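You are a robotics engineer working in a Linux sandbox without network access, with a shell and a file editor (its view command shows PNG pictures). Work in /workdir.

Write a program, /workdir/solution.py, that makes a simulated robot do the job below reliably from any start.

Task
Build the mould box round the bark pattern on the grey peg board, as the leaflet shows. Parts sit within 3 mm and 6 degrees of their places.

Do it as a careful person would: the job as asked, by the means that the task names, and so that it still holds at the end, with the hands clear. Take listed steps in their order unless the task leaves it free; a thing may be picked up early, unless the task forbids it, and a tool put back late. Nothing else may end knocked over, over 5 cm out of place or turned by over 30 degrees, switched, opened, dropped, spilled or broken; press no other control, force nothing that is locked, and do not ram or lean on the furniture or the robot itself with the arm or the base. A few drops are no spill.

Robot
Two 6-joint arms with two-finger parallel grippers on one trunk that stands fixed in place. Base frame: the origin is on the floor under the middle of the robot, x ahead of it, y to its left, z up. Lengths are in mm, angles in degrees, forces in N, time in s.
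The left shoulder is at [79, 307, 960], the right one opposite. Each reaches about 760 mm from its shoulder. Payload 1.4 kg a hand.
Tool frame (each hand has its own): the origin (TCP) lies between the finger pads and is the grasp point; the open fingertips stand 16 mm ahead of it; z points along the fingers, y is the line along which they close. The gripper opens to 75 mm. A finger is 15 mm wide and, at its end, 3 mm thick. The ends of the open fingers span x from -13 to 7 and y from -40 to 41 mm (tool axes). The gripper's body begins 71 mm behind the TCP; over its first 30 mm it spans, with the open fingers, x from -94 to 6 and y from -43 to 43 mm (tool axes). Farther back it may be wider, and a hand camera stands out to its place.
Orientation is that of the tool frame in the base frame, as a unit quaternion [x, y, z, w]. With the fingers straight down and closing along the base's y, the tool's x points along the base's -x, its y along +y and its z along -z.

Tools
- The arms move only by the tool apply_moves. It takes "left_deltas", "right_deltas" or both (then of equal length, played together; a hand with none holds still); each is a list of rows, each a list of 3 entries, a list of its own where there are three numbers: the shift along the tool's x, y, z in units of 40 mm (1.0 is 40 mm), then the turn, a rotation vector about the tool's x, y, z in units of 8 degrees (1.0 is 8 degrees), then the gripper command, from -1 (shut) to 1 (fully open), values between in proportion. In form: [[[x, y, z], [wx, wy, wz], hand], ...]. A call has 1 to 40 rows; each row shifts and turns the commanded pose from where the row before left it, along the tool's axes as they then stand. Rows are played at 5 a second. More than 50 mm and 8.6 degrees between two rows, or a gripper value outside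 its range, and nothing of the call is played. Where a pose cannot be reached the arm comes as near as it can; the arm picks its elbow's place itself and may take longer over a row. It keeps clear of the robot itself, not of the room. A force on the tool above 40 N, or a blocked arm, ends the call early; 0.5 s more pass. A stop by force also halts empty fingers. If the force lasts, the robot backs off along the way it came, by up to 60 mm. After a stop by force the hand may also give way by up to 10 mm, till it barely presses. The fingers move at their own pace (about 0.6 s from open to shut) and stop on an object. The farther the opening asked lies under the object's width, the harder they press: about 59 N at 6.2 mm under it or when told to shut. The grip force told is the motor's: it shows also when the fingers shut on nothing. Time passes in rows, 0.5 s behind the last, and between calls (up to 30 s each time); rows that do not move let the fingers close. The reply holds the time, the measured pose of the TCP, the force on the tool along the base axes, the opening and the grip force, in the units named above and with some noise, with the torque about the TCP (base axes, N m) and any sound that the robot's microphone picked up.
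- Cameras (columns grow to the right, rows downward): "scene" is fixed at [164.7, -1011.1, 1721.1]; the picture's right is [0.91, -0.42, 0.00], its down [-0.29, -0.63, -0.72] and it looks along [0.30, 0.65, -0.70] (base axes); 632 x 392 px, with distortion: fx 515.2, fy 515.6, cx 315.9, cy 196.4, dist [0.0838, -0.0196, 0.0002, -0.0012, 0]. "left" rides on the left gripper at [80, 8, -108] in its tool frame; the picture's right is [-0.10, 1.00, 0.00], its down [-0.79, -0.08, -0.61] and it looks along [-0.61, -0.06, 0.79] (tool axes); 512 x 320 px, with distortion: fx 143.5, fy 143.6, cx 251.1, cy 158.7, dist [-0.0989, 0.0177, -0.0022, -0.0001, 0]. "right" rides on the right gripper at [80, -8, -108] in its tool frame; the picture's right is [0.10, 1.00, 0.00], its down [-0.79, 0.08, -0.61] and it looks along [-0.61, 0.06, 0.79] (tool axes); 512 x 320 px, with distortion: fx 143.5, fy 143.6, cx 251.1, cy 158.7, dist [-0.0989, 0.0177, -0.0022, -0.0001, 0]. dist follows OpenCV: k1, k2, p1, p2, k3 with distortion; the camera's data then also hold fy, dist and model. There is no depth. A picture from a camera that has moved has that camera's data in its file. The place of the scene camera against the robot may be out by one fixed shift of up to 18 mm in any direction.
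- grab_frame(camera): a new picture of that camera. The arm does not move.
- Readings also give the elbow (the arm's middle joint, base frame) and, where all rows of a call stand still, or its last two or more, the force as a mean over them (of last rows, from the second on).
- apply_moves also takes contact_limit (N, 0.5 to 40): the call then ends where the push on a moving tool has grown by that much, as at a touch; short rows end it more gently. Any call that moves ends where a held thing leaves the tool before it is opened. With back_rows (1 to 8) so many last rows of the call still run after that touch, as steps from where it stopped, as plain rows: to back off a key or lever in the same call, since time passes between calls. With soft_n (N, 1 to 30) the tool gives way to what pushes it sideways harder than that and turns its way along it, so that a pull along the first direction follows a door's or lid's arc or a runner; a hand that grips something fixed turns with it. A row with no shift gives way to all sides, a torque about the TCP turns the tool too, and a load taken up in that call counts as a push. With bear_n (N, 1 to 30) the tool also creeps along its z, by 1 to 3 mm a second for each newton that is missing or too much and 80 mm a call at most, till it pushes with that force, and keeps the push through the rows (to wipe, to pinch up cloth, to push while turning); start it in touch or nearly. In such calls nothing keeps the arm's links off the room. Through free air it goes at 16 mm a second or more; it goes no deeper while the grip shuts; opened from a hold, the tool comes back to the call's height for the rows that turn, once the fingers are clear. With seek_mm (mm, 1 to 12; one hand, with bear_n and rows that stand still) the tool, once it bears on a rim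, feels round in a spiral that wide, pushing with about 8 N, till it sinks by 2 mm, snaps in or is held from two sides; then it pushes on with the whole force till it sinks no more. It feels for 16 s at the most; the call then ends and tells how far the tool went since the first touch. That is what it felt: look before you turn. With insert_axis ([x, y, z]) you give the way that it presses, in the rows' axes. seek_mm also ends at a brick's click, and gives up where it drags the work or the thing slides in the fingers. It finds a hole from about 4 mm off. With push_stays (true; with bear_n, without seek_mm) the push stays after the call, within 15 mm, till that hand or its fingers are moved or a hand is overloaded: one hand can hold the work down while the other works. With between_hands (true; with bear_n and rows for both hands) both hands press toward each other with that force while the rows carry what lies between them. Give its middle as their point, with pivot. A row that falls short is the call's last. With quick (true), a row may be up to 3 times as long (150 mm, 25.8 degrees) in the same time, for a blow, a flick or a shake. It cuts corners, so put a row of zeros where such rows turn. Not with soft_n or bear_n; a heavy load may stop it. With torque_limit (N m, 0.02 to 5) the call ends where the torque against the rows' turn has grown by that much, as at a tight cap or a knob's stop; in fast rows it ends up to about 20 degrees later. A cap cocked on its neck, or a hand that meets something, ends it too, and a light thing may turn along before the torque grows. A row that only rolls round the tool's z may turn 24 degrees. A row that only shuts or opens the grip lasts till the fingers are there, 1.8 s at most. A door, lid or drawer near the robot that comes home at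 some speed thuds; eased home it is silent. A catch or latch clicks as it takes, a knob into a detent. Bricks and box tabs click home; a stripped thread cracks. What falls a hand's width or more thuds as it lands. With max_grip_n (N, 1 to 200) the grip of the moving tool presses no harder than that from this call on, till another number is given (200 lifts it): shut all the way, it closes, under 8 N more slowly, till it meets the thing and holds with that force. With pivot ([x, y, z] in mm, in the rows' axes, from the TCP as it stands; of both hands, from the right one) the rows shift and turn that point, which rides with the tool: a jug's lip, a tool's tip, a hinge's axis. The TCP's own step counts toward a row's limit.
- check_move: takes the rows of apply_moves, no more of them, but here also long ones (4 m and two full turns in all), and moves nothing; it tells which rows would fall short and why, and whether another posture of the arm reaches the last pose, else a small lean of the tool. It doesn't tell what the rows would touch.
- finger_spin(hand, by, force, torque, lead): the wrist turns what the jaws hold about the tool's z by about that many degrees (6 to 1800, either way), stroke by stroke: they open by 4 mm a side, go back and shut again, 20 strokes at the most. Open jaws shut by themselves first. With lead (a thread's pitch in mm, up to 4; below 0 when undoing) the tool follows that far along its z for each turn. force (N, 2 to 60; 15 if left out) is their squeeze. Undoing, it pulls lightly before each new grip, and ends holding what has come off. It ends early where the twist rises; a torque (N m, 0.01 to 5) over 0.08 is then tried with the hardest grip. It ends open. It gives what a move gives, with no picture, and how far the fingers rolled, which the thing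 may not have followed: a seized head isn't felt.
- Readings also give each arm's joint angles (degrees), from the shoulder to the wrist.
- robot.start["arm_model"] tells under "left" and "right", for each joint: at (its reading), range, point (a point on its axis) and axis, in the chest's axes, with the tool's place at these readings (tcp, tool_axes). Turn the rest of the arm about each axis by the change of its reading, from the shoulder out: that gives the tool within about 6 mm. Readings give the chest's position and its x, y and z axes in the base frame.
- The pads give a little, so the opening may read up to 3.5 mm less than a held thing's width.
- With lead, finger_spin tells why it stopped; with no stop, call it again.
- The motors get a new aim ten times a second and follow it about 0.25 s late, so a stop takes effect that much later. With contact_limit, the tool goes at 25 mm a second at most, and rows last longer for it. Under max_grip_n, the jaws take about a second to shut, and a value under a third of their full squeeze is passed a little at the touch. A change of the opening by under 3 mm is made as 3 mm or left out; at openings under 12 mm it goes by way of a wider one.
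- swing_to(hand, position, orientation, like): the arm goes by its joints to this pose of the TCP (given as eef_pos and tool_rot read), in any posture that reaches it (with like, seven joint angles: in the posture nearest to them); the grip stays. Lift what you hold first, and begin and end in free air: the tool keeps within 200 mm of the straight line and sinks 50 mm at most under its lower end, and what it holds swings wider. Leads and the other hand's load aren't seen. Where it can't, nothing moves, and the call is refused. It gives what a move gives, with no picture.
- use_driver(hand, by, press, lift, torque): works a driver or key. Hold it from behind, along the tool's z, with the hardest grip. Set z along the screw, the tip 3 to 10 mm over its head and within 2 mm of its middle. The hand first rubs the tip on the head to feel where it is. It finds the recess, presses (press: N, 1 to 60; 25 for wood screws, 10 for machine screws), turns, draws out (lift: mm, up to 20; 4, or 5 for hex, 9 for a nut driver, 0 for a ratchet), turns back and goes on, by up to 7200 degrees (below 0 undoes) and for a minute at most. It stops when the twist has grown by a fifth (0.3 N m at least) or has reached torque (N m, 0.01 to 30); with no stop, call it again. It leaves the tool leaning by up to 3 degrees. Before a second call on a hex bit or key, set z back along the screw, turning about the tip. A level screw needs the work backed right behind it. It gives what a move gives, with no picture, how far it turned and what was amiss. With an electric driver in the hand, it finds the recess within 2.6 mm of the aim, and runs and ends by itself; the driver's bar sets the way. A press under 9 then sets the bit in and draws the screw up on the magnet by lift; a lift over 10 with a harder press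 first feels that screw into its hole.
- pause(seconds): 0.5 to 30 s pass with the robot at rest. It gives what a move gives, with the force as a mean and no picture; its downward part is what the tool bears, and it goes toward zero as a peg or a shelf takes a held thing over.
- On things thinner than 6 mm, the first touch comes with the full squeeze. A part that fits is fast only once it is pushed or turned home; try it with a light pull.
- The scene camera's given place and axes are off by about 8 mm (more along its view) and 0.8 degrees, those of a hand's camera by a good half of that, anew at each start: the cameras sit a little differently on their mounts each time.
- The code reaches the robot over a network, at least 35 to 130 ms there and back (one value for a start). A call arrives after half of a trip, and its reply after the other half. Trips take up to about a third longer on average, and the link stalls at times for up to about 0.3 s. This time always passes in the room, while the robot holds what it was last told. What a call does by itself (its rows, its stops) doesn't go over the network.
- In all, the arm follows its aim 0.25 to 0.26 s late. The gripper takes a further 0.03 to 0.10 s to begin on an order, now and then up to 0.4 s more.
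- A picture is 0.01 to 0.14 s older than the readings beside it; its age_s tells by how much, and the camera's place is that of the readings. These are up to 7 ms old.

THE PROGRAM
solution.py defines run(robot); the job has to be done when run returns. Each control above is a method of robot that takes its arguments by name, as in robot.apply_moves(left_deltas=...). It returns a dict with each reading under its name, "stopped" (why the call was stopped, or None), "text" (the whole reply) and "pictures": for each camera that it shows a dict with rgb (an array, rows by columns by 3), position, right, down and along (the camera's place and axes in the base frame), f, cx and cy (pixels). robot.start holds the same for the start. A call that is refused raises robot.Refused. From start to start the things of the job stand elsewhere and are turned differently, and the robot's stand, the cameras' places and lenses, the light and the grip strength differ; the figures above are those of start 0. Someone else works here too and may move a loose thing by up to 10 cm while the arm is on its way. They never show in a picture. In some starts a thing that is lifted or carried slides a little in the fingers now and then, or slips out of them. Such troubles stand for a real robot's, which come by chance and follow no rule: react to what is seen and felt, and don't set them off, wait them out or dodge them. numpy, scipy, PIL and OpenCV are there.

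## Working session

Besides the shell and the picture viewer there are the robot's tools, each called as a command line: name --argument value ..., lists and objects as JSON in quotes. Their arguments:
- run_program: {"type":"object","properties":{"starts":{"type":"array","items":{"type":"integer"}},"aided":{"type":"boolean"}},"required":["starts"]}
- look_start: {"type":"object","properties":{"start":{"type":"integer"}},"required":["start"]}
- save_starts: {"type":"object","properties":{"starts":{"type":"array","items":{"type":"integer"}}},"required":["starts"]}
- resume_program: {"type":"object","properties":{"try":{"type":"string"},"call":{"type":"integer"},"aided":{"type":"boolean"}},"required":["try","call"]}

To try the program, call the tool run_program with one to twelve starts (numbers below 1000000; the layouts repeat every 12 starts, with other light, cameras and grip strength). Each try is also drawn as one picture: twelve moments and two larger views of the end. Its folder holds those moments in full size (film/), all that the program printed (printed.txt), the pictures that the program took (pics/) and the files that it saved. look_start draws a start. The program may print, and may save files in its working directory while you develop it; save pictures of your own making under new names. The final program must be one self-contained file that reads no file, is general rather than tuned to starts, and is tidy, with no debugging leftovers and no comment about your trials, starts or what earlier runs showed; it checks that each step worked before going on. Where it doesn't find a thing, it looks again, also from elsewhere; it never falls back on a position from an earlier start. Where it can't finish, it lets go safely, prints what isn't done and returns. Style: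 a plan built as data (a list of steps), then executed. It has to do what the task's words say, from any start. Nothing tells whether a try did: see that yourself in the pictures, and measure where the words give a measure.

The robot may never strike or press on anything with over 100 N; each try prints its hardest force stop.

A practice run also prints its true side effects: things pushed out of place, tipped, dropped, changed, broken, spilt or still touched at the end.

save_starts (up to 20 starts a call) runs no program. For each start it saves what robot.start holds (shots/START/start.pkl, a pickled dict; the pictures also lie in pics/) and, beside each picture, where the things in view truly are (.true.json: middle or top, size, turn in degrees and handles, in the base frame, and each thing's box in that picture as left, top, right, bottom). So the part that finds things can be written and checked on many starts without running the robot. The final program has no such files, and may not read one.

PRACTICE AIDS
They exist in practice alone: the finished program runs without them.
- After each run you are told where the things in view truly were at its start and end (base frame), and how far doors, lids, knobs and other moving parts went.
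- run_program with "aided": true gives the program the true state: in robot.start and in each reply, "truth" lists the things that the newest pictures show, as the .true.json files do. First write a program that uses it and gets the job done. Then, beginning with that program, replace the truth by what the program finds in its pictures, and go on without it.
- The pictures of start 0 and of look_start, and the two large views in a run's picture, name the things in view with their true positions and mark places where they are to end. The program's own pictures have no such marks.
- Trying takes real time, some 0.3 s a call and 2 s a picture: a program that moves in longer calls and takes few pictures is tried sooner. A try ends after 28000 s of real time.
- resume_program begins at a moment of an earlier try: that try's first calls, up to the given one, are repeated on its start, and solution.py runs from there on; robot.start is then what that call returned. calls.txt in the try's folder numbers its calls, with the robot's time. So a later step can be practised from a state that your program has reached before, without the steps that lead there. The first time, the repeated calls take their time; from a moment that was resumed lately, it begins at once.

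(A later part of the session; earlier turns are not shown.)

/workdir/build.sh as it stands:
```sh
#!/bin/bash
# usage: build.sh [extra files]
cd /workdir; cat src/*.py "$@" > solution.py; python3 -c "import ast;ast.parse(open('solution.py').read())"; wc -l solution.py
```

```bash
cd /workdir && ./build.sh x/dbg.py && cat x/dbg.py | head -120 && diff -r src src_bak11 | head -250
```

```text
2574 solution.py


# ======== development only
import pickle,time,traceback
wrapped=lambda a,period=360:(a+period/2)%period-period/2
np.set_printoptions(precision=1,suppress=True,linewidth=170)
KIND={'peg board':'board','corner post':'post','long mould wall':'long wall','notched mould wall':'notched wall','bark pattern':'pattern','wooden bridge':'bridge','sprue pin':'sprue pin','vent pin':'vent pin','pin block':'pin block','wall rack':'rack'}
class Tap:
    def __init__(s,r): s.r=r;s.start=r.start;s.Refused=r.Refused;s.n=0;s.pics=[];s.truth=None;s.last=None;s.clock=0
    def __getattr__(s,name):
        def f(**k):
            try: o=getattr(s.r,name)(**k);s.n+=1
            except s.Refused as e: log('   REFUSED',name,str(e)[:200]);raise
            if name=='grab_frame': s.truth=o.get('truth');s.pics.append((o['pictures'][k['camera']],s.truth,s.n))
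            else:
                s.last=o;s.clock=o.get('clock',0)
                x=[l for l in o['text'].split('\n') if 'sound' in l or 'heard' in l or 'click' in l or 'thud' in l or 'short' in l]
                if x or o['stopped']: log('   !!',o['stopped'],x)
            return o
        return f
TAP=None;LOGF=open('debug.txt','w');PICS=[];T0=time.time()
def log(*a): print('[%d %ds]'%(TAP.n,TAP.clock),*a,file=LOGF,flush=True)
_print=print
def print(*a,**k):
    if not k: log('PRINT',*a)
    _print(*a,**k)
def wrap(cls,name,before=None,after=None):
    f=getattr(cls,name)
    def g(s,*a,**k):
        if before: before(s,*a,**k)
        r=f(s,*a,**k)
        if after: after(s,r,*a,**k)
        return r
    setattr(cls,name,g)
def short(t): return t.kind.replace(' wall','W').replace(' pin','')+str(t.slot.start//6-18)
def show(T): return '%s yaw %.0f tilt %.0f'%(T[:3,3],heading(T[:3,0]),angle_between(T[:3,2],UP))
FITS={}
def _keep(thing,fits,slack):
    for v,r in fits.items(): FITS[v,thing]=(r.support,slack,len(r.points),r.points.uv.astype(np.float16),r.weights>0.3)
wrap(Eyes,'fits',after=lambda s,r,views,thing,move=EYE,slack=0.0:not slack and _keep(thing,r,0))
wrap(Eyes,'accept',after=lambda s,r,thing,fits,slack=0.0:r and _keep(thing,fits,slack))
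def _photo(s,views,arms):
    FITS.clear()
    for v,(pic,truth,n) in zip(views,TAP.pics[-len(views):]):
        p=dict(pic);p['rgb']=cv2.imencode('.png',p['rgb'])[1];v.index=len(PICS)
        PICS.append(dict(h=v.arm.hand,pic=p,joints=v.joints,lag=v.lag,opening=v.opening,truth=truth,call=n,load=v.arm.load and v.arm.load.kind,hands=v.hands))
    TAP.pics.clear()
wrap(Eyes,'photograph',after=_photo)
def _look(s,r,arms,*a,**k):
    w=s.world;vs=s.views[-len(arms):]
    for v in vs:
        e=PICS[v.index];e['fits']=[(t.kind,)+f for (u,t),f in FITS.items() if u is v];e['world']=[(t.kind,w.relative(t,v)[0],t.lost) for t in w.things];e['camera']=w.pose(v);e['table']=w.table;e['mount']=w.mount(v.arm.hand)
    def one(t,ok):
        F=[FITS.get((v,t)) for v in vs];sl=max([f[1] for f in F if f]+[0])
        if any(F) and (ok is False or sl or t in a and len(a)<5 or t.held): return '%s%s:%s%s '%({True:'',False:'*',None:'?'}[ok],short(t),','.join('%.2f'%f[0] if f else '-' for f in F),'/s%d'%sl if sl else '')
        return ''
    L=[t for t in w.things if t.held];tail=''
    T=[t for v in vs for t in PICS[v.index]['truth'] or []]
    if L and T:
        c=[t for t in T if KIND.get(t['name'])==L[0].kind];b=[t for t in T if t['name']=='peg board']
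        if c and b:
            t=min(c,key=lambda t:norm(np.array(t['centre'])-w.pose(L[0])[:3,3]));B=pose([*b[0]['centre'][:2],740],rz(b[0]['yaw']));E=w.relative(L[0],w.of_kind('board')[0])[0]
            if abs(wrapped(b[0]['yaw']-heading(w.pose(w.things[0])[:3,0])))>90: B=B@pose(turn=rz(180))
            tail='err %s tilt %.0f/%.0f'%(apply(E,L[0].shape.middle)-apply(inv(B),t['centre']),angle_between(E[:3,2],UP),t['tilt'])
    log('  pic',vs[0].index,vs[0].arm.hand[0],''.join(one(t,ok) for t,ok in r.items()),('inhand %s'%untwist(L[0].local@GRASP[0])) if L else '',tail)
wrap(Eyes,'look',after=_look)
GRASP=[EYE]
def pitch(tl): return np.degrees(np.arctan2(-tl[2,0],-tl[2,2]))
def _pick(s,m):
    G=m.grasp;GRASP[0]=G
    log('PICK',short(m.thing),m.arm.hand,show(s.world.pose(m.thing)),'pitch %.0f>%.0f'%(pitch(s.world.pose(m.thing)@G),pitch(m.target@G)),'tcp',G[:3,3],'cost %.1f'%m.cost,'->',show(m.target),'seat' if m.seats else 'stage')
wrap(Builder,'approach',before=lambda s,m,spare:_pick(s,m))
wrap(Builder,'slide',after=lambda s,r,m:log('  SLID',show(s.world.pose(m.thing)),[(x['centre'],x['yaw'],x['tilt']) for x in TAP.truth or [] if KIND.get(x['name'])==m.thing.kind]))
wrap(Planner,'berth',after=lambda s,r,b,h,w:log('BERTH',show(s.world.pose(b)),'->',show(r)))
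wrap(Planner,'onward',after=lambda s,m,*a:log('ONWARD',m.cost,m.target is not None and show(m.target),m.seats))
wrap(Builder,'grasp',after=lambda s,r,m:log('  hold',m.arm.opening,untwist(s.world.relative(m.thing,m.arm)[0]@m.grasp)))
wrap(Builder,'expect',after=lambda s,r,*t:s.drags and log('    board',show(s.world.pose(s.board)),'tool',show(s.traffic.worker.tool),[(x['centre'],x['yaw'],x['tilt']) for x in TAP.truth or [] if x['name']=='peg board']))
def _settle(s,r,goal,point=(0,0,0),**k): log('  settled',apply(s.tool,point)-apply(goal,point),'rot',untwist(inv(goal)@s.tool)[3:],'STRAINED' if s.strained else '')
wrap(Arm,'settle',after=_settle)
wrap(Arm,'swing',after=lambda s,r,*a:s.strained and log('  SWING STRAINED',s.lag))
wrap(Traffic,'watch',after=lambda s,r,tools:log('  watch',s.watcher and (s.watcher.tool[:3,3],'%.0f'%norm((s.watcher.tool@camera_mount(s.watcher.hand)-tools[0])[:3,3]))))
def _fasten(s,t,seat,play): log('  SEATED',short(t),untwist(inv(seat)@s.relative(t,t.parent)[0]))
wrap(World,'fasten',before=_fasten)
def _line(s,r,goal,**k):
    if k.get('learn') is False: log('  pressed',s.tool[:3,3]-goal[:3,3],'lag',s.lag,'F',TAP.last[s.hand+'_force'],'open',s.opening)
wrap(Arm,'line',after=_line)
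def _cands(s,r,views,thing,size,poses,lift,*a):
    if len(PICS)>14: log('   cands',thing.kind,np.array(size),lift,' | '.join('%.2f %.2f %s'%(c.score,c.merit,show(c.pose)) for c in sorted(r,key=lambda c:-c.rank)[:2]))
wrap(Finder,'candidates',after=_cands)
def _adopt(s,r,views,t,T):
    log('ADOPT',short(t),show(s.world.pose(t)))
    if len(PICS)>14:
        c=[x for e in PICS[-3:] for x in e['truth'] or [] if KIND.get(x['name'])==t.kind]
        if c: log('      truth',{k:v for k,v in min(c,key=lambda x:norm(np.array(x['centre'])-T[:3,3])).items() if k in('centre','yaw','tilt')},'est centre',apply(s.world.pose(t),t.shape.middle))
wrap(Finder,'adopt',after=_adopt)
def _vote(s,r,t,f):
    if t.votes[1:].max()>0.3 or not t.votes.any(): log('   votes',short(t),t.votes)
wrap(Eyes,'vote',after=_vote)
_run=run
def run(robot):
    global TAP
    TAP=Tap(robot)
    try: _run(TAP)
    except Exception: print(traceback.format_exc()[-900:])
    log('END real %.0f'%(time.time()-T0),len(PICS),'pics');pickle.dump(PICS,open('pics.pkl','wb'))
wrap(Finder,'leaning',after=lambda s,r,views,thing,level:log('   cands leaning',thing.kind,'about %.2f'%level.merit,show(level.pose),'=>',' | '.join('%.2f %s'%(c.merit,show(c.pose)) for c in sorted(r,key=lambda c:-c.rank)[:2])))
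diff -r src/e_arm.py src_bak11/e_arm.py
4,6c4,6
< # The hand's corners, its camera and the wrist, the room they need, and the front and top of the robot's trunk.
< BULGES = np.array([[-94, -48, -71], [-94, 48, -71], [6, -48, -71], [6, 48, -71], [80, 0, -108], [-44, 0, -166]], float)
< BULGE_ROOM, TRUNK_FRONT, TRUNK_TOP = np.array([15, 15, 15, 15, 32, 45]), 168, 854
---
> # The hand's corners and its camera, the room they need, and the front and top of the robot's trunk.
> BULGES = np.array([[-94, -48, -71], [-94, 48, -71], [6, -48, -71], [6, 48, -71], [80, 0, -108]], float)
> BULGE_ROOM, TRUNK_FRONT, TRUNK_TOP = np.array([15, 15, 15, 15, 32]), 168, 854
diff -r src/g_planning.py src_bak11/g_planning.py
13d12
<     press: how far below its seat the arm aims; little where a push would shift the loose bridge.
16,17c15,16
<     def __init__(self, sites, turn, depth, play, sides=SIDES, flip=None, press=9):
<         self.depth, self.play, self.sides, self.press = depth, play, sides, press
---
>     def __init__(self, sites, turn, depth, play, sides=SIDES, flip=None):
>         self.depth, self.play, self.sides = depth, play, sides
37,46c36
<     return Part(sites, 15, PIN_NECK, [1.2, 1.2, 1, 2, 2, 30], sides=SIDES[2:4], press=2)
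< 
< 
< def post_part():
<     """By two faces; if need be across its corners, or from end to end when it lies."""
<     sites = [((0, 0, z), rz(angle)[:, 0], width, back, (abs(z - 36) + back) / 14 + 14 * (width > 30))
<              for angle, width in ((0, 30), (90, 30), (45, 41), (135, 42.5))
<              for z, back in ((36, 0), (50, 0), (57, 0), (57, 6), (56, 11), (46, 6), (33, 6), (20, 6))]
<     sites += [((0, 0, 33), Z, 66, back, 14 + back / 10) for back in (6, 13)]
<     return Part(sites, 360, 22, [0.35, 0.35, 0.15, 0.25, 0.25, 1.3])
---
>     return Part(sites, 15, PIN_NECK, [1.2, 1.2, 1, 2, 2, 30], sides=SIDES[2:4])
56,58c46,50
<     "pattern": Part([((x, 0, z), Y, 52, 16, abs(x) / 4 + z / 5 - 1) for x in (-26, 0, 26) for z in (4.5, 6, 8)],
<                     180, 8, [0.6, 0.6, 0.2, 0.3, 0.3, 1]),
<     "post": post_part(),
---
>     "pattern": Part([((0, 0, z), Y, 52, 16, z / 5 - 1) for z in (4.5, 6, 8)], 180, 8, [0.6, 0.6, 0.2, 0.3, 0.3, 1]),
>     "post": Part([((0, 0, z), rz(angle)[:, 0], width, back, (abs(z - 36) + back) / 14 + 14 * (width > 30))
>                   for angle, width in ((0, 30), (90, 30), (45, 41), (135, 42.5))
>                   for z, back in ((36, 0), (50, 0), (57, 0), (57, 6), (56, 11), (46, 6), (33, 6), (20, 6))],
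>                  360, 22, [0.35, 0.35, 0.15, 0.25, 0.25, 1.3]),
63c55
<                     for z in (11, 13)], 180, 8, [1.2, 0.7, 0.3, 0.4, 0.2, 0.5], press=3),
---
>                     for z in (11, 13)], 180, 8, [1.2, 0.7, 0.3, 0.4, 0.2, 0.5]),
243d234
<         holds = [held, held.dearer(5, grasp=held.grasp @ pose(-4 * Z))]  # if the fingertips meet the table first
245c236
<             move = cheapest([move] + self.detours(holds, leaves))
---
>             move = cheapest([move] + self.detours([held], leaves))
247c238
<             return self.put_aside(holds, part.sides + (self.world.pose(held.thing)[:3, :3],), np.zeros((1, 3)))
---
>             return self.put_aside([held], part.sides + (self.world.pose(held.thing)[:3, :3],), np.zeros((1, 3)))
diff -r src/h_finding.py src_bak11/h_finding.py
8d7
< LEANING_SPREAD = np.diag(np.square([7, 7, 3, 8, 8, 10]))
145,160c144,145
<     def leaning(self, views, thing, level):
<         """Fits a thing that leans on something, about a candidate that has it level."""
<         shape, found = thing.shape, []
<         foot = level.pose @ inv(shape.resting(side_up(level.pose))[0])
<         middle = pose(apply(level.pose, shape.middle), rz(heading(foot[:3, 0])))
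<         for axis, angle in product((rx, ry), (-48, -24, 24, 48)):
<             T = middle @ pose(turn=axis(angle)) @ inv(middle) @ level.pose
<             T = raised(T, self.world.table - apply(T, shape.skin)[:, 2].min())
<             found.append(self.try_poses(views, thing, T @ twins(thing.kind), LEANING_SPREAD))
<         return [Candidate(min(level.score, 1.2) - 0.06, merit, T) for merit, T in found]
< 
<     def find(self, views, kind, hints, last_look):
<         """Places the lost things of a kind that the views show: at a hint, as they usually stand, or else fallen.
< 
<         A poor match for a thing that may have fallen anywhere counts only at the last look.
<         """
---
>     def find(self, views, kind, hints=(), fallen=False):
>         """Places the lost things of a kind that the views show: at a hint, as they usually stand, or else fallen."""
164d148
<         fallen, least = bool(hints) or last_look, 2.0 if hints and not last_look else 1.65
170,177c154,156
< 
<         def unclear():
<             return fallen and kind in PARTS and sum(candidate.merit > CLEAR_FIT for candidate in found) < len(lost)
< 
<         for (size, poses), lift in product(rests(kind), (0, BOARD_TOP)) if unclear() else ():
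<             found += self.candidates(views, thing, size, poses, lift, FALLEN_SPREAD, most - 1)
<         for level in sorted(found, key=lambda candidate: -candidate.rank)[:3]:
<             found += self.leaning(views, thing, level) if unclear() else []
---
>         if fallen and kind in PARTS and sum(candidate.merit > CLEAR_FIT for candidate in found) < len(lost):
>             for (size, poses), lift in product(rests(kind), (0, 20)):
>                 found += self.candidates(views, thing, size, poses, lift, FALLEN_SPREAD, most - 1)
179c158
<             if lost and candidate.merit > 0.38 and candidate.rank > least and not self.taken(thing, candidate.pose):
---
>             if lost and candidate.merit > 0.38 and candidate.rank > 1.65 and not self.taken(thing, candidate.pose):
diff -r src/j_job.py src_bak11/j_job.py
107c107
<                 self.finder.find(views, kind, hints + seats, last_look=stops is rounds[-1])
---
>                 self.finder.find(views, kind, hints + seats, fallen=bool(hints) or stops is rounds[-1])
204d203
<         heights = [mouth - sunk for sunk in (11, 26) if sunk < mouth] + [-PARTS[thing.kind].press]
233c232
<             went_in = all(sinks_to(height, aside) for height in heights)
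---
>             went_in = all(sinks_to(height, aside) for height in [mouth - d for d in (11, 26) if d < mouth] + [-9])
```

run_program --starts '[156,157,158,159,160,161,162,163,164,165,166,167]' --aided true

```text
start 156: the program ran to its end; ended at 866 s after 519 calls; force stops 0; side effects: none; picture: runs/034_start156/film.png
truly, at the start (base frame, mm): peg board middle [482.0, -165.0, 762.0], turned 96.0 degrees; corner post middle [685.0, -340.0, 773.0], turned -38.0 degrees; corner post middle [657.0, -135.0, 773.0], turned -63.0 degrees; corner post middle [764.0, -420.0, 773.0], turned 170.0 degrees; corner post middle [414.0, -518.0, 773.0], turned -83.0 degrees; long mould wall middle [561.0, 221.0, 777.0], turned -2.0 degrees; notched mould wall middle [559.0, 171.0, 777.0], turned -2.0 degrees; long mould wall middle [558.0, 121.0, 777.0], turned -2.0 degrees; notched mould wall middle [556.0, 71.0, 777.0], turned -2.0 degrees; bark pattern middle [410.0, 51.0, 749.0], turned 124.0 degrees; wooden bridge middle [397.0, -391.0, 750.0], turned 78.0 degrees; sprue pin middle [698.0, -235.0, 774.0], turned 170.0 degrees; vent pin middle [501.0, -403.0, 779.0], turned -109.0 degrees; silicone beaker middle [465.0, 440.0, 918.0], turned -90.0 degrees; air filter middle [465.0, 365.0, 896.0], turned -90.0 degrees; blue pump valve middle [555.0, 380.0, 905.0], turned -90.0 degrees
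truly, at the end (base frame, mm): peg board middle [482.0, -165.0, 762.0], turned 96.0 degrees; corner post middle [440.0, -239.0, 795.0], turned 6.0 degrees; corner post middle [709.0, -160.0, 755.0], turned -18.0 degrees; corner post middle [524.0, -89.0, 795.0], turned -174.0 degrees; corner post middle [424.0, -101.0, 795.0], turned -84.0 degrees; long mould wall middle [561.0, 221.0, 777.0], turned -2.0 degrees; notched mould wall middle [559.0, 171.0, 777.0], turned -2.0 degrees; long mould wall middle [558.0, 121.0, 777.0], turned -2.0 degrees; notched mould wall middle [556.0, 71.0, 777.0], turned -2.0 degrees; bark pattern middle [482.0, -164.0, 771.0], turned 97.0 degrees; wooden bridge middle [397.0, -391.0, 750.0], turned 78.0 degrees; sprue pin middle [698.0, -235.0, 774.0], turned 170.0 degrees; vent pin middle [501.0, -403.0, 779.0], turned -109.0 degrees; air filter middle [465.0, 365.0, 896.0], turned -90.0 degrees; silicone beaker middle [465.0, 440.0, 918.0], turned -90.0 degrees; blue pump valve middle [555.0, 380.0, 905.0], turned -90.0 degrees
Setback: the right arm stopped in row 5 (right hand): the held thing left the tool; the commanded pose is now the measured one.
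Setback: no hand can take the post as it seems to lie.
Stopping: no hand has a way to go on.
Not done: set the four posts on their pegs; slide the notched walls into the grooves; slide the long walls into the grooves; lay the bridge in the notches; put the sprue pin in the red hole; put the vent pin in the yellow hole; check the box from three sides.

start 157: the program ran to its end; ended at 858 s after 615 calls; force stops 0; side effects: none; picture: runs/034_start157/film.png
truly, at the start (base frame, mm): peg board middle [389.0, -177.0, 762.0], turned -16.0 degrees; corner post middle [487.0, -411.0, 773.0], turned 166.0 degrees; corner post middle [584.0, -526.0, 773.0], turned -52.0 degrees; corner post middle [626.0, -71.0, 773.0], turned 148.0 degrees; corner post middle [628.0, -299.0, 773.0], turned -12.0 degrees; long mould wall middle [545.0, 205.0, 777.0], turned 5.0 degrees; notched mould wall middle [550.0, 155.0, 777.0], turned 5.0 degrees; long mould wall middle [554.0, 105.0, 777.0], turned 5.0 degrees; notched mould wall middle [559.0, 55.0, 777.0], turned 5.0 degrees; bark pattern middle [362.0, 95.0, 749.0], turned 1.0 degrees; wooden bridge middle [308.0, -470.0, 750.0], turned -100.0 degrees; sprue pin middle [384.0, -519.0, 774.0], turned 142.0 degrees; vent pin middle [381.0, -416.0, 779.0], turned -85.0 degrees; silicone beaker middle [365.0, 440.0, 918.0], turned -90.0 degrees; air filter middle [365.0, 365.0, 896.0], turned -90.0 degrees; blue pump valve middle [455.0, 380.0, 905.0], turned -90.0 degrees
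truly, at the end (base frame, mm): peg board middle [389.0, -176.0, 762.0], turned -16.0 degrees; corner post middle [336.0, -109.0, 795.0], turned -106.0 degrees; corner post middle [308.0, -204.0, 795.0], turned -16.0 degrees; corner post middle [471.0, -148.0, 795.0], turned 164.0 degrees; corner post middle [443.0, -244.0, 795.0], turned 74.0 degrees; long mould wall middle [403.0, -128.0, 793.0], turned -16.0 degrees; notched mould wall middle [322.0, -157.0, 793.0], turned -106.0 degrees; long mould wall middle [377.0, -224.0, 793.0], turned -16.0 degrees; notched mould wall middle [457.0, -195.0, 793.0], turned 74.0 degrees; bark pattern middle [390.0, -176.0, 771.0], turned -16.0 degrees; wooden bridge middle [390.0, -176.0, 820.0], turned -16.0 degrees; sprue pin middle [369.0, -170.0, 814.0], turned -170.0 degrees; vent pin middle [413.0, -182.0, 814.0], turned -82.0 degrees; air filter middle [365.0, 365.0, 896.0], turned -90.0 degrees; silicone beaker middle [365.0, 440.0, 918.0], turned -90.0 degrees; blue pump valve middle [455.0, 380.0, 905.0], turned -90.0 degrees
The mould box is built.

start 158: the program ran to its end; ended at 1286 s after 875 calls; force stops 0; side effects: none; picture: runs/034_start158/film.png
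truly, at the start (base frame, mm): peg board middle [523.0, 39.0, 762.0], turned 176.0 degrees; corner post middle [565.0, -116.0, 773.0], turned 34.0 degrees; corner post middle [438.0, -215.0, 773.0], turned 77.0 degrees; corner post middle [432.0, -270.0, 773.0], turned 6.0 degrees; corner post middle [686.0, -115.0, 773.0], turned -30.0 degrees; long mould wall middle [628.0, 363.0, 777.0], turned -24.0 degrees; notched mould wall middle [607.0, 317.0, 777.0], turned -24.0 degrees; long mould wall middle [586.0, 272.0, 777.0], turned -24.0 degrees; notched mould wall middle [566.0, 226.0, 777.0], turned -24.0 degrees; bark pattern middle [401.0, 202.0, 749.0], turned -30.0 degrees; wooden bridge middle [354.0, -262.0, 750.0], turned 67.0 degrees; sprue pin middle [693.0, -214.0, 774.0], turned 131.0 degrees; vent pin middle [550.0, -252.0, 779.0], turned -79.0 degrees; silicone beaker middle [416.0, 640.0, 918.0], turned -90.0 degrees; small slotted disc middle [436.0, -515.0, 752.0], turned -73.0 degrees; large slotted disc middle [441.0, -645.0, 752.0], turned -90.0 degrees
truly, at the end (base frame, mm): peg board middle [491.0, 61.0, 762.0], turned -169.0 degrees; corner post middle [569.0, 26.0, 795.0], turned 101.0 degrees; corner post middle [432.0, -2.0, 795.0], turned 11.0 degrees; corner post middle [550.0, 124.0, 795.0], turned -169.0 degrees; corner post middle [412.0, 96.0, 795.0], turned -78.0 degrees; long mould wall middle [501.0, 12.0, 793.0], turned 11.0 degrees; notched mould wall middle [423.0, 48.0, 793.0], turned -79.0 degrees; long mould wall middle [481.0, 110.0, 793.0], turned 12.0 degrees; notched mould wall middle [560.0, 76.0, 793.0], turned -79.0 degrees; bark pattern middle [491.0, 61.0, 771.0], turned 11.0 degrees; wooden bridge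 middle [492.0, 62.0, 820.0], turned 11.0 degrees; sprue pin middle [471.0, 58.0, 814.0], turned 168.0 degrees; vent pin middle [516.0, 66.0, 814.0], turned -49.0 degrees; air filter middle [416.0, 565.0, 896.0], turned -90.0 degrees; small slotted disc middle [436.0, -515.0, 752.0], turned -73.0 degrees; silicone beaker middle [416.0, 640.0, 918.0], turned -90.0 degrees
Setback: the post is not where it was.
The mould box is built.

start 159: the program ran to its end; ended at 882 s after 630 calls; force stops 0; side effects: none; picture: runs/034_start159/film.png
truly, at the start (base frame, mm): peg board middle [496.0, -110.0, 762.0], turned -89.0 degrees; corner post middle [621.0, -148.0, 773.0], turned 70.0 degrees; corner post middle [581.0, -403.0, 773.0], turned -100.0 degrees; corner post middle [337.0, -133.0, 773.0], turned 45.0 degrees; corner post middle [641.0, -213.0, 773.0], turned -37.0 degrees; long mould wall middle [538.0, 222.0, 777.0], turned 1.0 degrees; notched mould wall middle [539.0, 172.0, 777.0], turned 1.0 degrees; long mould wall middle [539.0, 122.0, 777.0], turned 1.0 degrees; notched mould wall middle [540.0, 72.0, 777.0], turned 1.0 degrees; bark pattern middle [421.0, 227.0, 749.0], turned 175.0 degrees; wooden bridge middle [619.0, -276.0, 750.0], turned 171.0 degrees; sprue pin middle [675.0, -26.0, 774.0], turned 11.0 degrees; vent pin middle [431.0, -340.0, 779.0], turned -95.0 degrees; pin block middle [434.0, -311.0, 758.0], turned -95.0 degrees; air filter middle [415.0, 415.0, 896.0], turned -90.0 degrees; wall rack middle [539.0, 147.0, 750.0], turned -89.0 degrees
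truly, at the end (base frame, mm): peg board middle [496.0, -110.0, 762.0], turned -89.0 degrees; corner post middle [544.0, -39.0, 795.0], turned -179.0 degrees; corner post middle [444.0, -41.0, 795.0], turned -89.0 degrees; corner post middle [548.0, -179.0, 795.0], turned 91.0 degrees; corner post middle [447.0, -180.0, 795.0], turned 1.0 degrees; long mould wall middle [446.0, -111.0, 793.0], turned -89.0 degrees; notched mould wall middle [494.0, -40.0, 793.0], turned 1.0 degrees; long mould wall middle [546.0, -108.0, 793.0], turned 92.0 degrees; notched mould wall middle [497.0, -179.0, 793.0], turned 1.0 degrees; bark pattern middle [496.0, -110.0, 771.0], turned 91.0 degrees; wooden bridge middle [496.0, -111.0, 820.0], turned -89.0 degrees; sprue pin middle [496.0, -89.0, 814.0], turned -38.0 degrees; vent pin middle [496.0, -135.0, 814.0], turned -115.0 degrees; air filter middle [415.0, 415.0, 896.0], turned -90.0 degrees; silicone beaker middle [415.0, 490.0, 918.0], turned -90.0 degrees; blue pump valve middle [505.0, 430.0, 905.0], turned -90.0 degrees
The mould box is built.

start 160: the program ran to its end; ended at 1007 s after 723 calls; force stops 0; side effects: none; picture: runs/034_start160/film.png
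truly, at the start (base frame, mm): peg board middle [627.0, 35.0, 762.0], turned 5.0 degrees; corner post middle [640.0, -259.0, 773.0], turned 49.0 degrees; corner post middle [467.0, -7.0, 773.0], turned 67.0 degrees; corner post middle [521.0, -331.0, 773.0], turned 121.0 degrees; corner post middle [752.0, -262.0, 773.0], turned -56.0 degrees; long mould wall middle [586.0, 332.0, 777.0], turned -25.0 degrees; notched mould wall middle [565.0, 287.0, 777.0], turned -25.0 degrees; long mould wall middle [544.0, 241.0, 777.0], turned -25.0 degrees; notched mould wall middle [523.0, 196.0, 777.0], turned -25.0 degrees; bark pattern middle [388.0, 286.0, 749.0], turned 76.0 degrees; wooden bridge middle [667.0, -92.0, 750.0], turned 178.0 degrees; sprue pin middle [553.0, -174.0, 774.0], turned -82.0 degrees; vent pin middle [416.0, -152.0, 779.0], turned -85.0 degrees; air filter middle [466.0, 565.0, 896.0], turned -90.0 degrees; silicone beaker middle [466.0, 640.0, 918.0], turned -90.0 degrees; small slotted disc middle [486.0, -515.0, 752.0], turned -73.0 degrees
truly, at the end (base frame, mm): peg board middle [587.0, 45.0, 762.0], turned 25.0 degrees; corner post middle [545.0, -29.0, 795.0], turned 24.0 degrees; corner post middle [630.0, 120.0, 795.0], turned -156.0 degrees; corner post middle [672.0, 29.0, 795.0], turned 116.0 degrees; corner post middle [503.0, 61.0, 795.0], turned -65.0 degrees; long mould wall middle [567.0, 91.0, 793.0], turned 25.0 degrees; notched mould wall middle [650.0, 75.0, 793.0], turned -65.0 degrees; long mould wall middle [609.0, 0.0, 793.0], turned -156.0 degrees; notched mould wall middle [524.0, 16.0, 793.0], turned -65.0 degrees; bark pattern middle [588.0, 46.0, 771.0], turned 24.0 degrees; wooden bridge middle [588.0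, 46.0, 820.0], turned -155.0 degrees; sprue pin middle [608.0, 56.0, 814.0], turned -69.0 degrees; vent pin middle [567.0, 36.0, 814.0], turned -51.0 degrees; air filter middle [466.0, 565.0, 896.0], turned -90.0 degrees; silicone beaker middle [466.0, 640.0, 918.0], turned -90.0 degrees; small slotted disc middle [486.0, -515.0, 752.0], turned -73.0 degrees
The mould box is built.

start 161: the program ran to its end; ended at 947 s after 675 calls; force stops 0; side effects: none; picture: runs/034_start161/film.png
truly, at the start (base frame, mm): peg board middle [507.0, -82.0, 762.0], turned -84.0 degrees; corner post middle [365.0, -182.0, 773.0], turned 72.0 degrees; corner post middle [585.0, -497.0, 773.0], turned -87.0 degrees; corner post middle [694.0, -126.0, 773.0], turned 43.0 degrees; corner post middle [641.0, -315.0, 773.0], turned -87.0 degrees; long mould wall middle [544.0, 224.0, 777.0], turned -6.0 degrees; notched mould wall middle [539.0, 175.0, 777.0], turned -6.0 degrees; long mould wall middle [534.0, 125.0, 777.0], turned -6.0 degrees; notched mould wall middle [528.0, 75.0, 777.0], turned -6.0 degrees; bark pattern middle [389.0, 258.0, 749.0], turned 174.0 degrees; wooden bridge middle [497.0, -417.0, 750.0], turned -176.0 degrees; sprue pin middle [700.0, -269.0, 774.0], turned 179.0 degrees; vent pin middle [393.0, -331.0, 779.0], turned -118.0 degrees; silicone beaker middle [415.0, 490.0, 918.0], turned -90.0 degrees; air filter middle [415.0, 415.0, 896.0], turned -90.0 degrees; blue pump valve middle [505.0, 430.0, 905.0], turned -90.0 degrees
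truly, at the end (base frame, mm): peg board middle [507.0, -82.0, 762.0], turned -84.0 degrees; corner post middle [549.0, -6.0, 795.0], turned -174.0 degrees; corner post middle [465.0, -157.0, 795.0], turned 6.0 degrees; corner post middle [564.0, -146.0, 795.0], turned 97.0 degrees; corner post middle [450.0, -17.0, 795.0], turned -84.0 degrees; long mould wall middle [457.0, -87.0, 793.0], turned -84.0 degrees; notched mould wall middle [500.0, -12.0, 793.0], turned 6.0 degrees; long mould wall middle [557.0, -77.0, 793.0], turned -84.0 degrees; notched mould wall middle [515.0, -151.0, 793.0], turned 6.0 degrees; bark pattern middle [507.0, -82.0, 771.0], turned 97.0 degrees; wooden bridge middle [508.0, -83.0, 820.0], turned -84.0 degrees; sprue pin middle [506.0, -61.0, 814.0], turned -123.0 degrees; vent pin middle [511.0, -107.0, 814.0], turned -77.0 degrees; air filter middle [415.0, 415.0, 896.0], turned -90.0 degrees; silicone beaker middle [415.0, 490.0, 918.0], turned -90.0 degrees; blue pump valve middle [505.0, 430.0, 905.0], turned -90.0 degrees
The mould box is built.

start 162: the program ran to its end; ended at 1404 s after 900 calls; force stops 0; side effects: none; picture: runs/034_start162/film.png
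truly, at the start (base frame, mm): peg board middle [576.0, -49.0, 762.0], turned -77.0 degrees; corner post middle [406.0, -212.0, 773.0], turned -150.0 degrees; corner post middle [670.0, -329.0, 773.0], turned -98.0 degrees; corner post middle [410.0, -130.0, 773.0], turned 157.0 degrees; corner post middle [686.0, -413.0, 773.0], turned -132.0 degrees; long mould wall middle [562.0, 268.0, 777.0], turned -9.0 degrees; notched mould wall middle [555.0, 218.0, 777.0], turned -9.0 degrees; long mould wall middle [547.0, 169.0, 777.0], turned -9.0 degrees; notched mould wall middle [540.0, 119.0, 777.0], turned -9.0 degrees; bark pattern middle [538.0, 347.0, 749.0], turned -8.0 degrees; wooden bridge middle [561.0, -431.0, 750.0], turned -8.0 degrees; sprue pin middle [587.0, -240.0, 774.0], turned 104.0 degrees; vent pin middle [490.0, -286.0, 779.0], turned -125.0 degrees; wall rack middle [551.0, 194.0, 750.0], turned -99.0 degrees; air filter middle [465.0, 465.0, 896.0], turned -90.0 degrees; blue pump valve middle [555.0, 480.0, 905.0], turned -90.0 degrees
truly, at the end (base frame, mm): peg board middle [537.0, -43.0, 762.0], turned -55.0 degrees; corner post middle [538.0, 43.0, 795.0], turned -145.0 degrees; corner post middle [535.0, -129.0, 795.0], turned 35.0 degrees; corner post middle [618.0, -72.0, 795.0], turned 125.0 degrees; corner post middle [455.0, -14.0, 795.0], turned -55.0 degrees; long mould wall middle [495.0, -71.0, 793.0], turned -55.0 degrees; notched mould wall middle [497.0, 15.0, 793.0], turned 35.0 degrees; long mould wall middle [578.0, -15.0, 793.0], turned -55.0 degrees; notched mould wall middle [577.0, -100.0, 793.0], turned 35.0 degrees; bark pattern middle [536.0, -43.0, 771.0], turned -57.0 degrees; wooden bridge middle [538.0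, -43.0, 820.0], turned 125.0 degrees; sprue pin middle [551.0, -61.0, 814.0], turned 82.0 degrees; vent pin middle [524.0, -23.0, 814.0], turned -116.0 degrees; air filter middle [465.0, 465.0, 896.0], turned -90.0 degrees; silicone beaker middle [466.0, 540.0, 918.0], turned -90.0 degrees; blue pump valve middle [555.0, 480.0, 905.0], turned -90.0 degrees
Setback: the right arm stopped in row 11 (right hand): the held thing left the tool; the commanded pose is now the measured one.
Setback: the post has slid in the fingers.
The mould box is built.

start 163: the program ran to its end; ended at 906 s after 665 calls; force stops 0; side effects: none; picture: runs/034_start163/film.png
truly, at the start (base frame, mm): peg board middle [503.0, 24.0, 762.0], turned -92.0 degrees; corner post middle [527.0, -129.0, 773.0], turned 44.0 degrees; corner post middle [598.0, -372.0, 773.0], turned -171.0 degrees; corner post middle [636.0, -78.0, 773.0], turned -147.0 degrees; corner post middle [426.0, -120.0, 773.0], turned -38.0 degrees; long mould wall middle [581.0, 338.0, 777.0], turned -9.0 degrees; notched mould wall middle [573.0, 288.0, 777.0], turned -9.0 degrees; long mould wall middle [565.0, 239.0, 777.0], turned -9.0 degrees; notched mould wall middle [556.0, 190.0, 777.0], turned -9.0 degrees; bark pattern middle [428.0, 249.0, 749.0], turned 176.0 degrees; wooden bridge middle [532.0, -248.0, 750.0], turned 73.0 degrees; sprue pin middle [644.0, -131.0, 774.0], turned 131.0 degrees; vent pin middle [415.0, -281.0, 779.0], turned -96.0 degrees; air filter middle [416.0, 515.0, 896.0], turned -90.0 degrees; silicone beaker middle [416.0, 590.0, 918.0], turned -90.0 degrees; blue pump valve middle [506.0, 530.0, 905.0], turned -90.0 degrees
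truly, at the end (base frame, mm): peg board middle [503.0, 24.0, 762.0], turned -92.0 degrees; corner post middle [551.0, -47.0, 795.0], turned 88.0 degrees; corner post middle [455.0, 95.0, 795.0], turned -92.0 degrees; corner post middle [555.0, 92.0, 795.0], turned 179.0 degrees; corner post middle [451.0, -45.0, 795.0], turned -1.0 degrees; long mould wall middle [553.0, 22.0, 793.0], turned -92.0 degrees; notched mould wall middle [504.0, 94.0, 793.0], turned -1.0 degrees; long mould wall middle [453.0, 26.0, 793.0], turned -92.0 degrees; notched mould wall middle [500.0, -46.0, 793.0], turned -2.0 degrees; bark pattern middle [503.0, 23.0, 771.0], turned 88.0 degrees; wooden bridge middle [502.0, 24.0, 820.0], turned 89.0 degrees; sprue pin middle [502.0, 2.0, 814.0], turned -170.0 degrees; vent pin middle [502.0, 48.0, 814.0], turned -15.0 degrees; air filter middle [416.0, 515.0, 896.0], turned -90.0 degrees; silicone beaker middle [416.0, 590.0, 918.0], turned -90.0 degrees; blue pump valve middle [506.0, 530.0, 905.0], turned -90.0 degrees
Setback: the long wall has slid in the fingers.
The mould box is built.

start 164: the program ran to its end; ended at 899 s after 654 calls; force stops 0; side effects: none; picture: runs/034_start164/film.png
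truly, at the start (base frame, mm): peg board middle [359.0, -168.0, 762.0], turned -80.0 degrees; corner post middle [553.0, -285.0, 773.0], turned 13.0 degrees; corner post middle [534.0, -459.0, 773.0], turned 117.0 degrees; corner post middle [546.0, -27.0, 773.0], turned 52.0 degrees; corner post middle [538.0, -351.0, 773.0], turned -141.0 degrees; long mould wall middle [536.0, 214.0, 777.0], turned -5.0 degrees; notched mould wall middle [531.0, 164.0, 777.0], turned -5.0 degrees; long mould wall middle [526.0, 114.0, 777.0], turned -5.0 degrees; notched mould wall middle [522.0, 64.0, 777.0], turned -5.0 degrees; bark pattern middle [525.0, -210.0, 749.0], turned -19.0 degrees; wooden bridge middle [305.0, -404.0, 750.0], turned 72.0 degrees; sprue pin middle [501.0, -515.0, 774.0], turned 86.0 degrees; vent pin middle [408.0, -454.0, 779.0], turned -81.0 degrees; air filter middle [365.0, 365.0, 896.0], turned -90.0 degrees; silicone beaker middle [365.0, 440.0, 918.0], turned -90.0 degrees; blue pump valve middle [455.0, 380.0, 905.0], turned -90.0 degrees
truly, at the end (base frame, mm): peg board middle [359.0, -168.0, 762.0], turned -80.0 degrees; corner post middle [396.0, -91.0, 795.0], turned -170.0 degrees; corner post middle [298.0, -108.0, 795.0], turned -80.0 degrees; corner post middle [420.0, -229.0, 795.0], turned 100.0 degrees; corner post middle [322.0, -246.0, 795.0], turned 10.0 degrees; long mould wall middle [310.0, -178.0, 793.0], turned -80.0 degrees; notched mould wall middle [347.0, -99.0, 793.0], turned 10.0 degrees; long mould wall middle [408.0, -161.0, 793.0], turned -81.0 degrees; notched mould wall middle [370.0, -237.0, 793.0], turned 10.0 degrees; bark pattern middle [359.0, -168.0, 771.0], turned 99.0 degrees; wooden bridge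 middle [358.0, -169.0, 820.0], turned -81.0 degrees; sprue pin middle [355.0, -148.0, 814.0], turned 166.0 degrees; vent pin middle [362.0, -193.0, 814.0], turned -57.0 degrees; air filter middle [365.0, 365.0, 896.0], turned -90.0 degrees; silicone beaker middle [365.0, 440.0, 918.0], turned -90.0 degrees; blue pump valve middle [455.0, 380.0, 905.0], turned -90.0 degrees
Setback: the right arm stopped in row 5 (right hand): the held thing left the tool; the commanded pose is now the measured one.
The mould box is built.

start 165: the program ran to its end; ended at 996 s after 722 calls; force stops 0; side effects: none; picture: runs/034_start165/film.png
truly, at the start (base frame, mm): peg board middle [495.0, -148.0, 762.0], turned -27.0 degrees; corner post middle [364.0, -498.0, 773.0], turned 139.0 degrees; corner post middle [416.0, -557.0, 773.0], turned 21.0 degrees; corner post middle [300.0, -214.0, 773.0], turned -6.0 degrees; corner post middle [595.0, -338.0, 773.0], turned 169.0 degrees; long mould wall middle [589.0, 170.0, 777.0], turned -38.0 degrees; notched mould wall middle [558.0, 131.0, 777.0], turned -38.0 degrees; long mould wall middle [527.0, 92.0, 777.0], turned -38.0 degrees; notched mould wall middle [496.0, 53.0, 777.0], turned -38.0 degrees; bark pattern middle [338.0, 68.0, 749.0], turned -97.0 degrees; wooden bridge middle [287.0, -349.0, 750.0], turned 90.0 degrees; sprue pin middle [322.0, -153.0, 774.0], turned -129.0 degrees; vent pin middle [424.0, -402.0, 779.0], turned -87.0 degrees; silicone beaker middle [365.0, 440.0, 918.0], turned -90.0 degrees; air filter middle [365.0, 365.0, 896.0], turned -90.0 degrees; blue pump valve middle [455.0, 380.0, 905.0], turned -90.0 degrees
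truly, at the end (base frame, mm): peg board middle [495.0, -148.0, 762.0], turned -27.0 degrees; corner post middle [455.0, -72.0, 795.0], turned -117.0 degrees; corner post middle [535.0, -225.0, 795.0], turned 63.0 degrees; corner post middle [410.0, -161.0, 795.0], turned -27.0 degrees; corner post middle [580.0, -135.0, 795.0], turned 154.0 degrees; long mould wall middle [518.0, -104.0, 793.0], turned -27.0 degrees; notched mould wall middle [432.0, -117.0, 793.0], turned -116.0 degrees; long mould wall middle [473.0, -194.0, 793.0], turned -27.0 degrees; notched mould wall middle [558.0, -179.0, 793.0], turned -117.0 degrees; bark pattern middle [495.0, -148.0, 771.0], turned 153.0 degrees; wooden bridge middle [494.0, -148.0, 820.0], turned 154.0 degrees; sprue pin middle [514.0, -158.0, 814.0], turned 176.0 degrees; vent pin middle [472.0, -138.0, 814.0], turned -83.0 degrees; air filter middle [365.0, 365.0, 896.0], turned -90.0 degrees; silicone beaker middle [365.0, 440.0, 918.0], turned -90.0 degrees; blue pump valve middle [455.0, 380.0, 905.0], turned -90.0 degrees
The mould box is built.

start 166: the program ran to its end; ended at 953 s after 659 calls; force stops 0; side effects: none; picture: runs/034_start166/film.png
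truly, at the start (base frame, mm): peg board middle [406.0, -167.0, 762.0], turned -82.0 degrees; corner post middle [262.0, -196.0, 773.0], turned 47.0 degrees; corner post middle [405.0, -492.0, 773.0], turned 55.0 degrees; corner post middle [554.0, -187.0, 773.0], turned 57.0 degrees; corner post middle [549.0, -313.0, 773.0], turned 144.0 degrees; long mould wall middle [520.0, 146.0, 777.0], turned -4.0 degrees; notched mould wall middle [517.0, 96.0, 777.0], turned -4.0 degrees; long mould wall middle [514.0, 47.0, 777.0], turned -4.0 degrees; notched mould wall middle [511.0, -3.0, 777.0], turned -4.0 degrees; bark pattern middle [381.0, 18.0, 749.0], turned 39.0 degrees; wooden bridge middle [338.0, -438.0, 750.0], turned 85.0 degrees; sprue pin middle [537.0, -135.0, 774.0], turned 118.0 degrees; vent pin middle [501.0, -451.0, 779.0], turned -70.0 degrees; silicone beaker middle [365.0, 440.0, 918.0], turned -90.0 degrees; air filter middle [365.0, 365.0, 896.0], turned -90.0 degrees; blue pump valve middle [455.0, 380.0, 905.0], turned -90.0 degrees
truly, at the end (base frame, mm): peg board middle [406.0, -167.0, 762.0], turned -82.0 degrees; corner post middle [446.0, -91.0, 795.0], turned -172.0 degrees; corner post middle [367.0, -244.0, 795.0], turned 8.0 degrees; corner post middle [466.0, -230.0, 795.0], turned 98.0 degrees; corner post middle [347.0, -105.0, 795.0], turned -82.0 degrees; long mould wall middle [357.0, -176.0, 793.0], turned -82.0 degrees; notched mould wall middle [397.0, -98.0, 793.0], turned 8.0 degrees; long mould wall middle [456.0, -161.0, 793.0], turned 98.0 degrees; notched mould wall middle [417.0, -237.0, 793.0], turned 8.0 degrees; bark pattern middle [406.0, -168.0, 771.0], turned 98.0 degrees; wooden bridge middle [407.0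, -167.0, 820.0], turned -82.0 degrees; sprue pin middle [404.0, -145.0, 814.0], turned -172.0 degrees; vent pin middle [410.0, -191.0, 814.0], turned -44.0 degrees; air filter middle [365.0, 365.0, 896.0], turned -90.0 degrees; silicone beaker middle [365.0, 440.0, 918.0], turned -90.0 degrees; blue pump valve middle [455.0, 380.0, 905.0], turned -90.0 degrees
The mould box is built.

start 167: the program ran to its end; ended at 881 s after 651 calls; force stops 0; side effects: none; picture: runs/034_start167/film.png
truly, at the start (base frame, mm): peg board middle [468.0, -152.0, 762.0], turned -65.0 degrees; corner post middle [553.0, -344.0, 773.0], turned -100.0 degrees; corner post middle [612.0, -387.0, 773.0], turned -119.0 degrees; corner post middle [694.0, -491.0, 773.0], turned 154.0 degrees; corner post middle [644.0, -244.0, 773.0], turned -11.0 degrees; long mould wall middle [512.0, 177.0, 777.0], turned -1.0 degrees; notched mould wall middle [510.0, 127.0, 777.0], turned -1.0 degrees; long mould wall middle [509.0, 77.0, 777.0], turned -1.0 degrees; notched mould wall middle [508.0, 27.0, 777.0], turned -1.0 degrees; bark pattern middle [371.0, 185.0, 749.0], turned 170.0 degrees; wooden bridge middle [274.0, -85.0, 750.0], turned 76.0 degrees; sprue pin middle [323.0, -352.0, 774.0], turned 163.0 degrees; vent pin middle [483.0, -410.0, 779.0], turned -93.0 degrees; wall rack middle [510.0, 102.0, 750.0], turned -91.0 degrees; air filter middle [365.0, 365.0, 896.0], turned -90.0 degrees; pin block middle [484.0, -380.0, 758.0], turned -93.0 degrees
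truly, at the end (base frame, mm): peg board middle [468.0, -152.0, 762.0], turned -65.0 degrees; corner post middle [543.0, -194.0, 795.0], turned 115.0 degrees; corner post middle [393.0, -109.0, 795.0], turned -65.0 degrees; corner post middle [484.0, -67.0, 795.0], turned -155.0 degrees; corner post middle [453.0, -236.0, 795.0], turned 25.0 degrees; long mould wall middle [424.0, -174.0, 793.0], turned -65.0 degrees; notched mould wall middle [438.0, -88.0, 793.0], turned 25.0 degrees; long mould wall middle [514.0, -131.0, 793.0], turned -65.0 degrees; notched mould wall middle [498.0, -215.0, 793.0], turned 25.0 degrees; bark pattern middle [468.0, -152.0, 771.0], turned 115.0 degrees; wooden bridge middle [468.0, -151.0, 820.0], turned -65.0 degrees; sprue pin middle [458.0, -130.0, 814.0], turned -101.0 degrees; vent pin middle [478.0, -172.0, 814.0], turned -34.0 degrees; air filter middle [365.0, 365.0, 896.0], turned -90.0 degrees; silicone beaker middle [365.0, 440.0, 918.0], turned -90.0 degrees; blue pump valve middle [455.0, 380.0, 905.0], turned -90.0 degrees
The mould box is built.
```

```bash
cd /workdir && export OMP_NUM_THREADS=1 OPENBLAS_NUM_THREADS=1 && ./build.sh && python3 acc.py 034 2>&1 | tail -30; grep -v "pic \|settled\|watch" runs/034_start156/debug.txt | tail -40 | cut -c1-260
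```

```text
2468 solution.py
11 norms | bridge world | bridge local | sprue rel | vent rel
 [ 1.1   1.32  1.43  0.22  0.02  0.17  0.05 -0.08 -0.05 -0.01  0.15] 
 [0.35 0.57 0.47 0.85 0.74 0.88 0.72 0.51 0.41 0.38 0.52] 
 [1.72 2.16 2.14 1.4  1.4  1.5  1.15 1.26 0.77 0.74 1.08]
[328 506s] ADOPT sprue13 [ 703.2 -234.6  737.8] yaw 8 tilt 0
[328 506s]       truth {'centre': [698.0, -235.0, 774.0], 'yaw': 170.0, 'tilt': 0} est centre [ 703.  -234.7  771.8]
[386 610s]    cands post [30. 30. 66.] 0.0 0.83 0.31 [ 830.  -102.4  739.2] yaw -93 tilt 0 | 0.95 0.20 [ 814.5 -215.   738.8] yaw 0 tilt 0
[386 610s]    cands post [30. 30. 66.] 0 0.80 0.56 [813.3  25.1 763.8] yaw -4 tilt 24 | 0.95 0.39 [ 817.5 -205.9  743.1] yaw -76 tilt 11
[386 610s]    cands post [30. 30. 66.] 22.0 0.90 0.39 [ 825.2 -182.2  814.1] yaw 7 tilt 164 | 0.76 0.44 [ 809.4 -133.5  752.8] yaw -85 tilt 12
[386 610s]    cands post [66. 30. 30.] 0 1.74 0.38 [ 708.3 -193.1  763.2] yaw -29 tilt 91 | 1.14 0.33 [ 843.2 -199.6  765.1] yaw 111 tilt 93
[386 610s]    cands post [66. 30. 30.] 22.0 1.02 0.44 [802.7 -45.6 776.3] yaw -22 tilt 85 | 1.09 0.33 [ 835.7 -207.   777.2] yaw 94 tilt 92
[386 610s]    cands leaning post about 0.38 [ 708.3 -193.1  763.2] yaw -29 tilt 91 => 0.46 [ 720.3 -129.7  754.1] yaw -173 tilt 88 | 0.37 [ 703.1 -190.   766. ] yaw -4 tilt 82
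[386 610s]    cands leaning post about 0.56 [813.3  25.1 763.8] yaw -4 tilt 24 => 0.41 [793.7  12.3 742.3] yaw 4 tilt 46 | 0.38 [819.9  15.3 760.4] yaw -2 tilt 40
[386 610s]    cands leaning post about 0.44 [802.7 -45.6 776.3] yaw -22 tilt 85 => 0.53 [810.7 -44.8 767.1] yaw -4 tilt 80 | 0.50 [813.6 -44.4 763.8] yaw -6 tilt 79
[386 610s] ADOPT post12 [ 721.1 -129.   754.4] yaw 148 tilt 90
[386 610s]       truth {'centre': [707.0, -161.0, 755.0], 'yaw': -19.0, 'tilt': 90} est centre [ 710.  -160.1  754.1]
[386 610s] PICK post10 right [ 770.  -421.1  738.5] yaw 170 tilt 1 pitch 64>65 tcp [10.  -0.  60.6] cost 12.1 -> [525.6 -89.2 760.2] yaw -174 tilt 0 seat
[398 654s]   hold 29.5 [-1.1  0.2 -0.6  0.1  0.2 -0. ]
[424 685s]   pressed [ 0.4 -0.5 -0.8] lag [ 0.4  0.4  0.4 -2.3  0.9 -0.3] F [-2.6, -1.9, 2.7] open 29.5
[425 686s]   pressed [-0.5  1.  10. ] lag [ 0.   1.8 -0.1 -2.2  0.1  0.2] F [-3.8, -1.1, 6.7] open 29.5
[431 691s]   SEATED post10 [-0.7 -0.3  0.5  0.3  0.5  0.2]
[431 691s] PICK post12 right [ 721.2 -129.2  753.5] yaw 148 tilt 90 pitch 44>44 tcp [-32.5 -10.4  39. ] cost 10.8 -> [ 661.2 -129.2  753.5] yaw 128 tilt 90 stage
[446 733s]   SLID [ 673.2 -129.1  753.5] yaw 132 tilt 90 [([440.0, -239.0, 795.0], 6.0, 0), ([707.0, -161.0, 755.0], -19.0, 90), ([524.0, -89.0, 795.0], -174.0, 0), ([424.0, -101.0, 795.0], -84.0, 0)]
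[459 749s]    cands post [30. 30. 66.] 0.0 0.91 0.41 [531.8 -64.5 737.5] yaw -175 tilt 0 | 0.88 0.21 [ 454.9 -271.9  738.8] yaw 96 tilt 0
[459 749s]    cands post [30. 30. 66.] 0 0.91 0.36 [533.1 -70.3 736.5] yaw -173 tilt 5 | 0.88 0.15 [ 452.8 -260.7  742.7] yaw -157 tilt 9
[459 749s]    cands post [30. 30. 66.] 22.0 0.89 0.29 [534.2 -69.1 759.3] yaw -175 tilt 10 | 0.88 0.18 [ 718.4 -245.4  819.2] yaw 178 tilt 170
[459 749s]    cands post [66. 30. 30.] 0 1.08 0.35 [ 851.2 -202.6  757.5] yaw -75 tilt 88 | 1.55 0.21 [ 729.9 -132.   757.9] yaw -23 tilt 88
[459 749s]    cands post [66. 30. 30.] 22.0 1.00 0.30 [ 772.5 -220.7  759.3] yaw 25 tilt 72 | 0.94 0.22 [481.5 -53.2 769.2] yaw 131 tilt 88
[459 749s]    cands leaning post about 0.35 [ 851.2 -202.6  757.5] yaw -75 tilt 88 => 0.46 [ 825.9 -214.6  798.6] yaw 34 tilt 130 | 0.45 [ 782.1 -219.   749. ] yaw -79 tilt 53
[459 749s]    cands leaning post about 0.41 [531.8 -64.5 737.5] yaw -175 tilt 0 => 0.39 [550.9 -67.5 733.3] yaw -172 tilt 16 | 0.38 [542.2 -67.9 744. ] yaw -101 tilt 26
[459 749s]    cands leaning post about 0.21 [ 729.9 -132.   757.9] yaw -23 tilt 88 => 0.36 [ 732.6 -132.5  763. ] yaw 154 tilt 94 | 0.35 [ 723.5 -129.3  760.6] yaw -23 tilt 94
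[517 837s]    cands post [30. 30. 66.] 0.0 0.85 0.26 [ 821.2 -216.   738.7] yaw 2 tilt 0 | 0.73 0.23 [829.6  23.9 739.3] yaw -4 tilt 0
[517 837s]    cands post [30. 30. 66.] 0 0.71 0.39 [832.2 -99.9 817.5] yaw 4 tilt 161 | 0.85 0.31 [ 814.  -214.5  746.7] yaw -85 tilt 6
[517 837s]    cands post [30. 30. 66.] 22.0 0.73 0.57 [ 830.6 -180.9  811.1] yaw 20 tilt 160 | 0.74 0.18 [ 701.8 -109.   755.1] yaw -0 tilt 6
[517 837s]    cands post [66. 30. 30.] 0 1.02 0.53 [ 806.5 -194.2  756. ] yaw 7 tilt 85 | 1.63 0.26 [ 705.8 -191.   762.2] yaw 15 tilt 93
[517 837s]    cands post [66. 30. 30.] 22.0 0.90 0.35 [821.9  11.  772.5] yaw 151 tilt 91 | 1.03 0.26 [ 840.2 -212.7  779.9] yaw 27 tilt 99
[517 837s]    cands leaning post about 0.53 [ 806.5 -194.2  756. ] yaw 7 tilt 85 => 0.59 [ 797.7 -129.4  778.4] yaw 158 tilt 102 | 0.56 [ 821.8 -189.6  758.7] yaw 3 tilt 86
[517 837s]    cands leaning post about 0.57 [ 830.6 -180.9  811.1] yaw 20 tilt 160 => 0.65 [ 800.4 -179.7  752.1] yaw -73 tilt 27 | 0.64 [ 834.5 -179.3  807.7] yaw 20 tilt 150
[517 837s]    cands leaning post about 0.26 [ 705.8 -191.   762.2] yaw 15 tilt 93 => 0.39 [ 706.3 -193.2  763.1] yaw -26 tilt 92 | 0.37 [ 707.1 -193.6  764. ] yaw -26 tilt 93
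[517 837s] ADOPT post12 [ 810.  -190.5  753.6] yaw 16 tilt 79
[517 837s]       truth {'centre': [709.0, -160.0, 755.0], 'yaw': -18.0, 'tilt': 90} est centre [ 800.9 -159.4  759.9]
[517 837s] PRINT Stopping: no hand has a way to go on.
[519 865s] PRINT Not done: set the four posts on their pegs; slide the notched walls into the grooves; slide the long walls into the grooves; lay the bridge in the notches; put the sprue pin in the red hole; put the vent pin in the yellow hole; check the box f
[519 865s] END real 1548 116 pics
```

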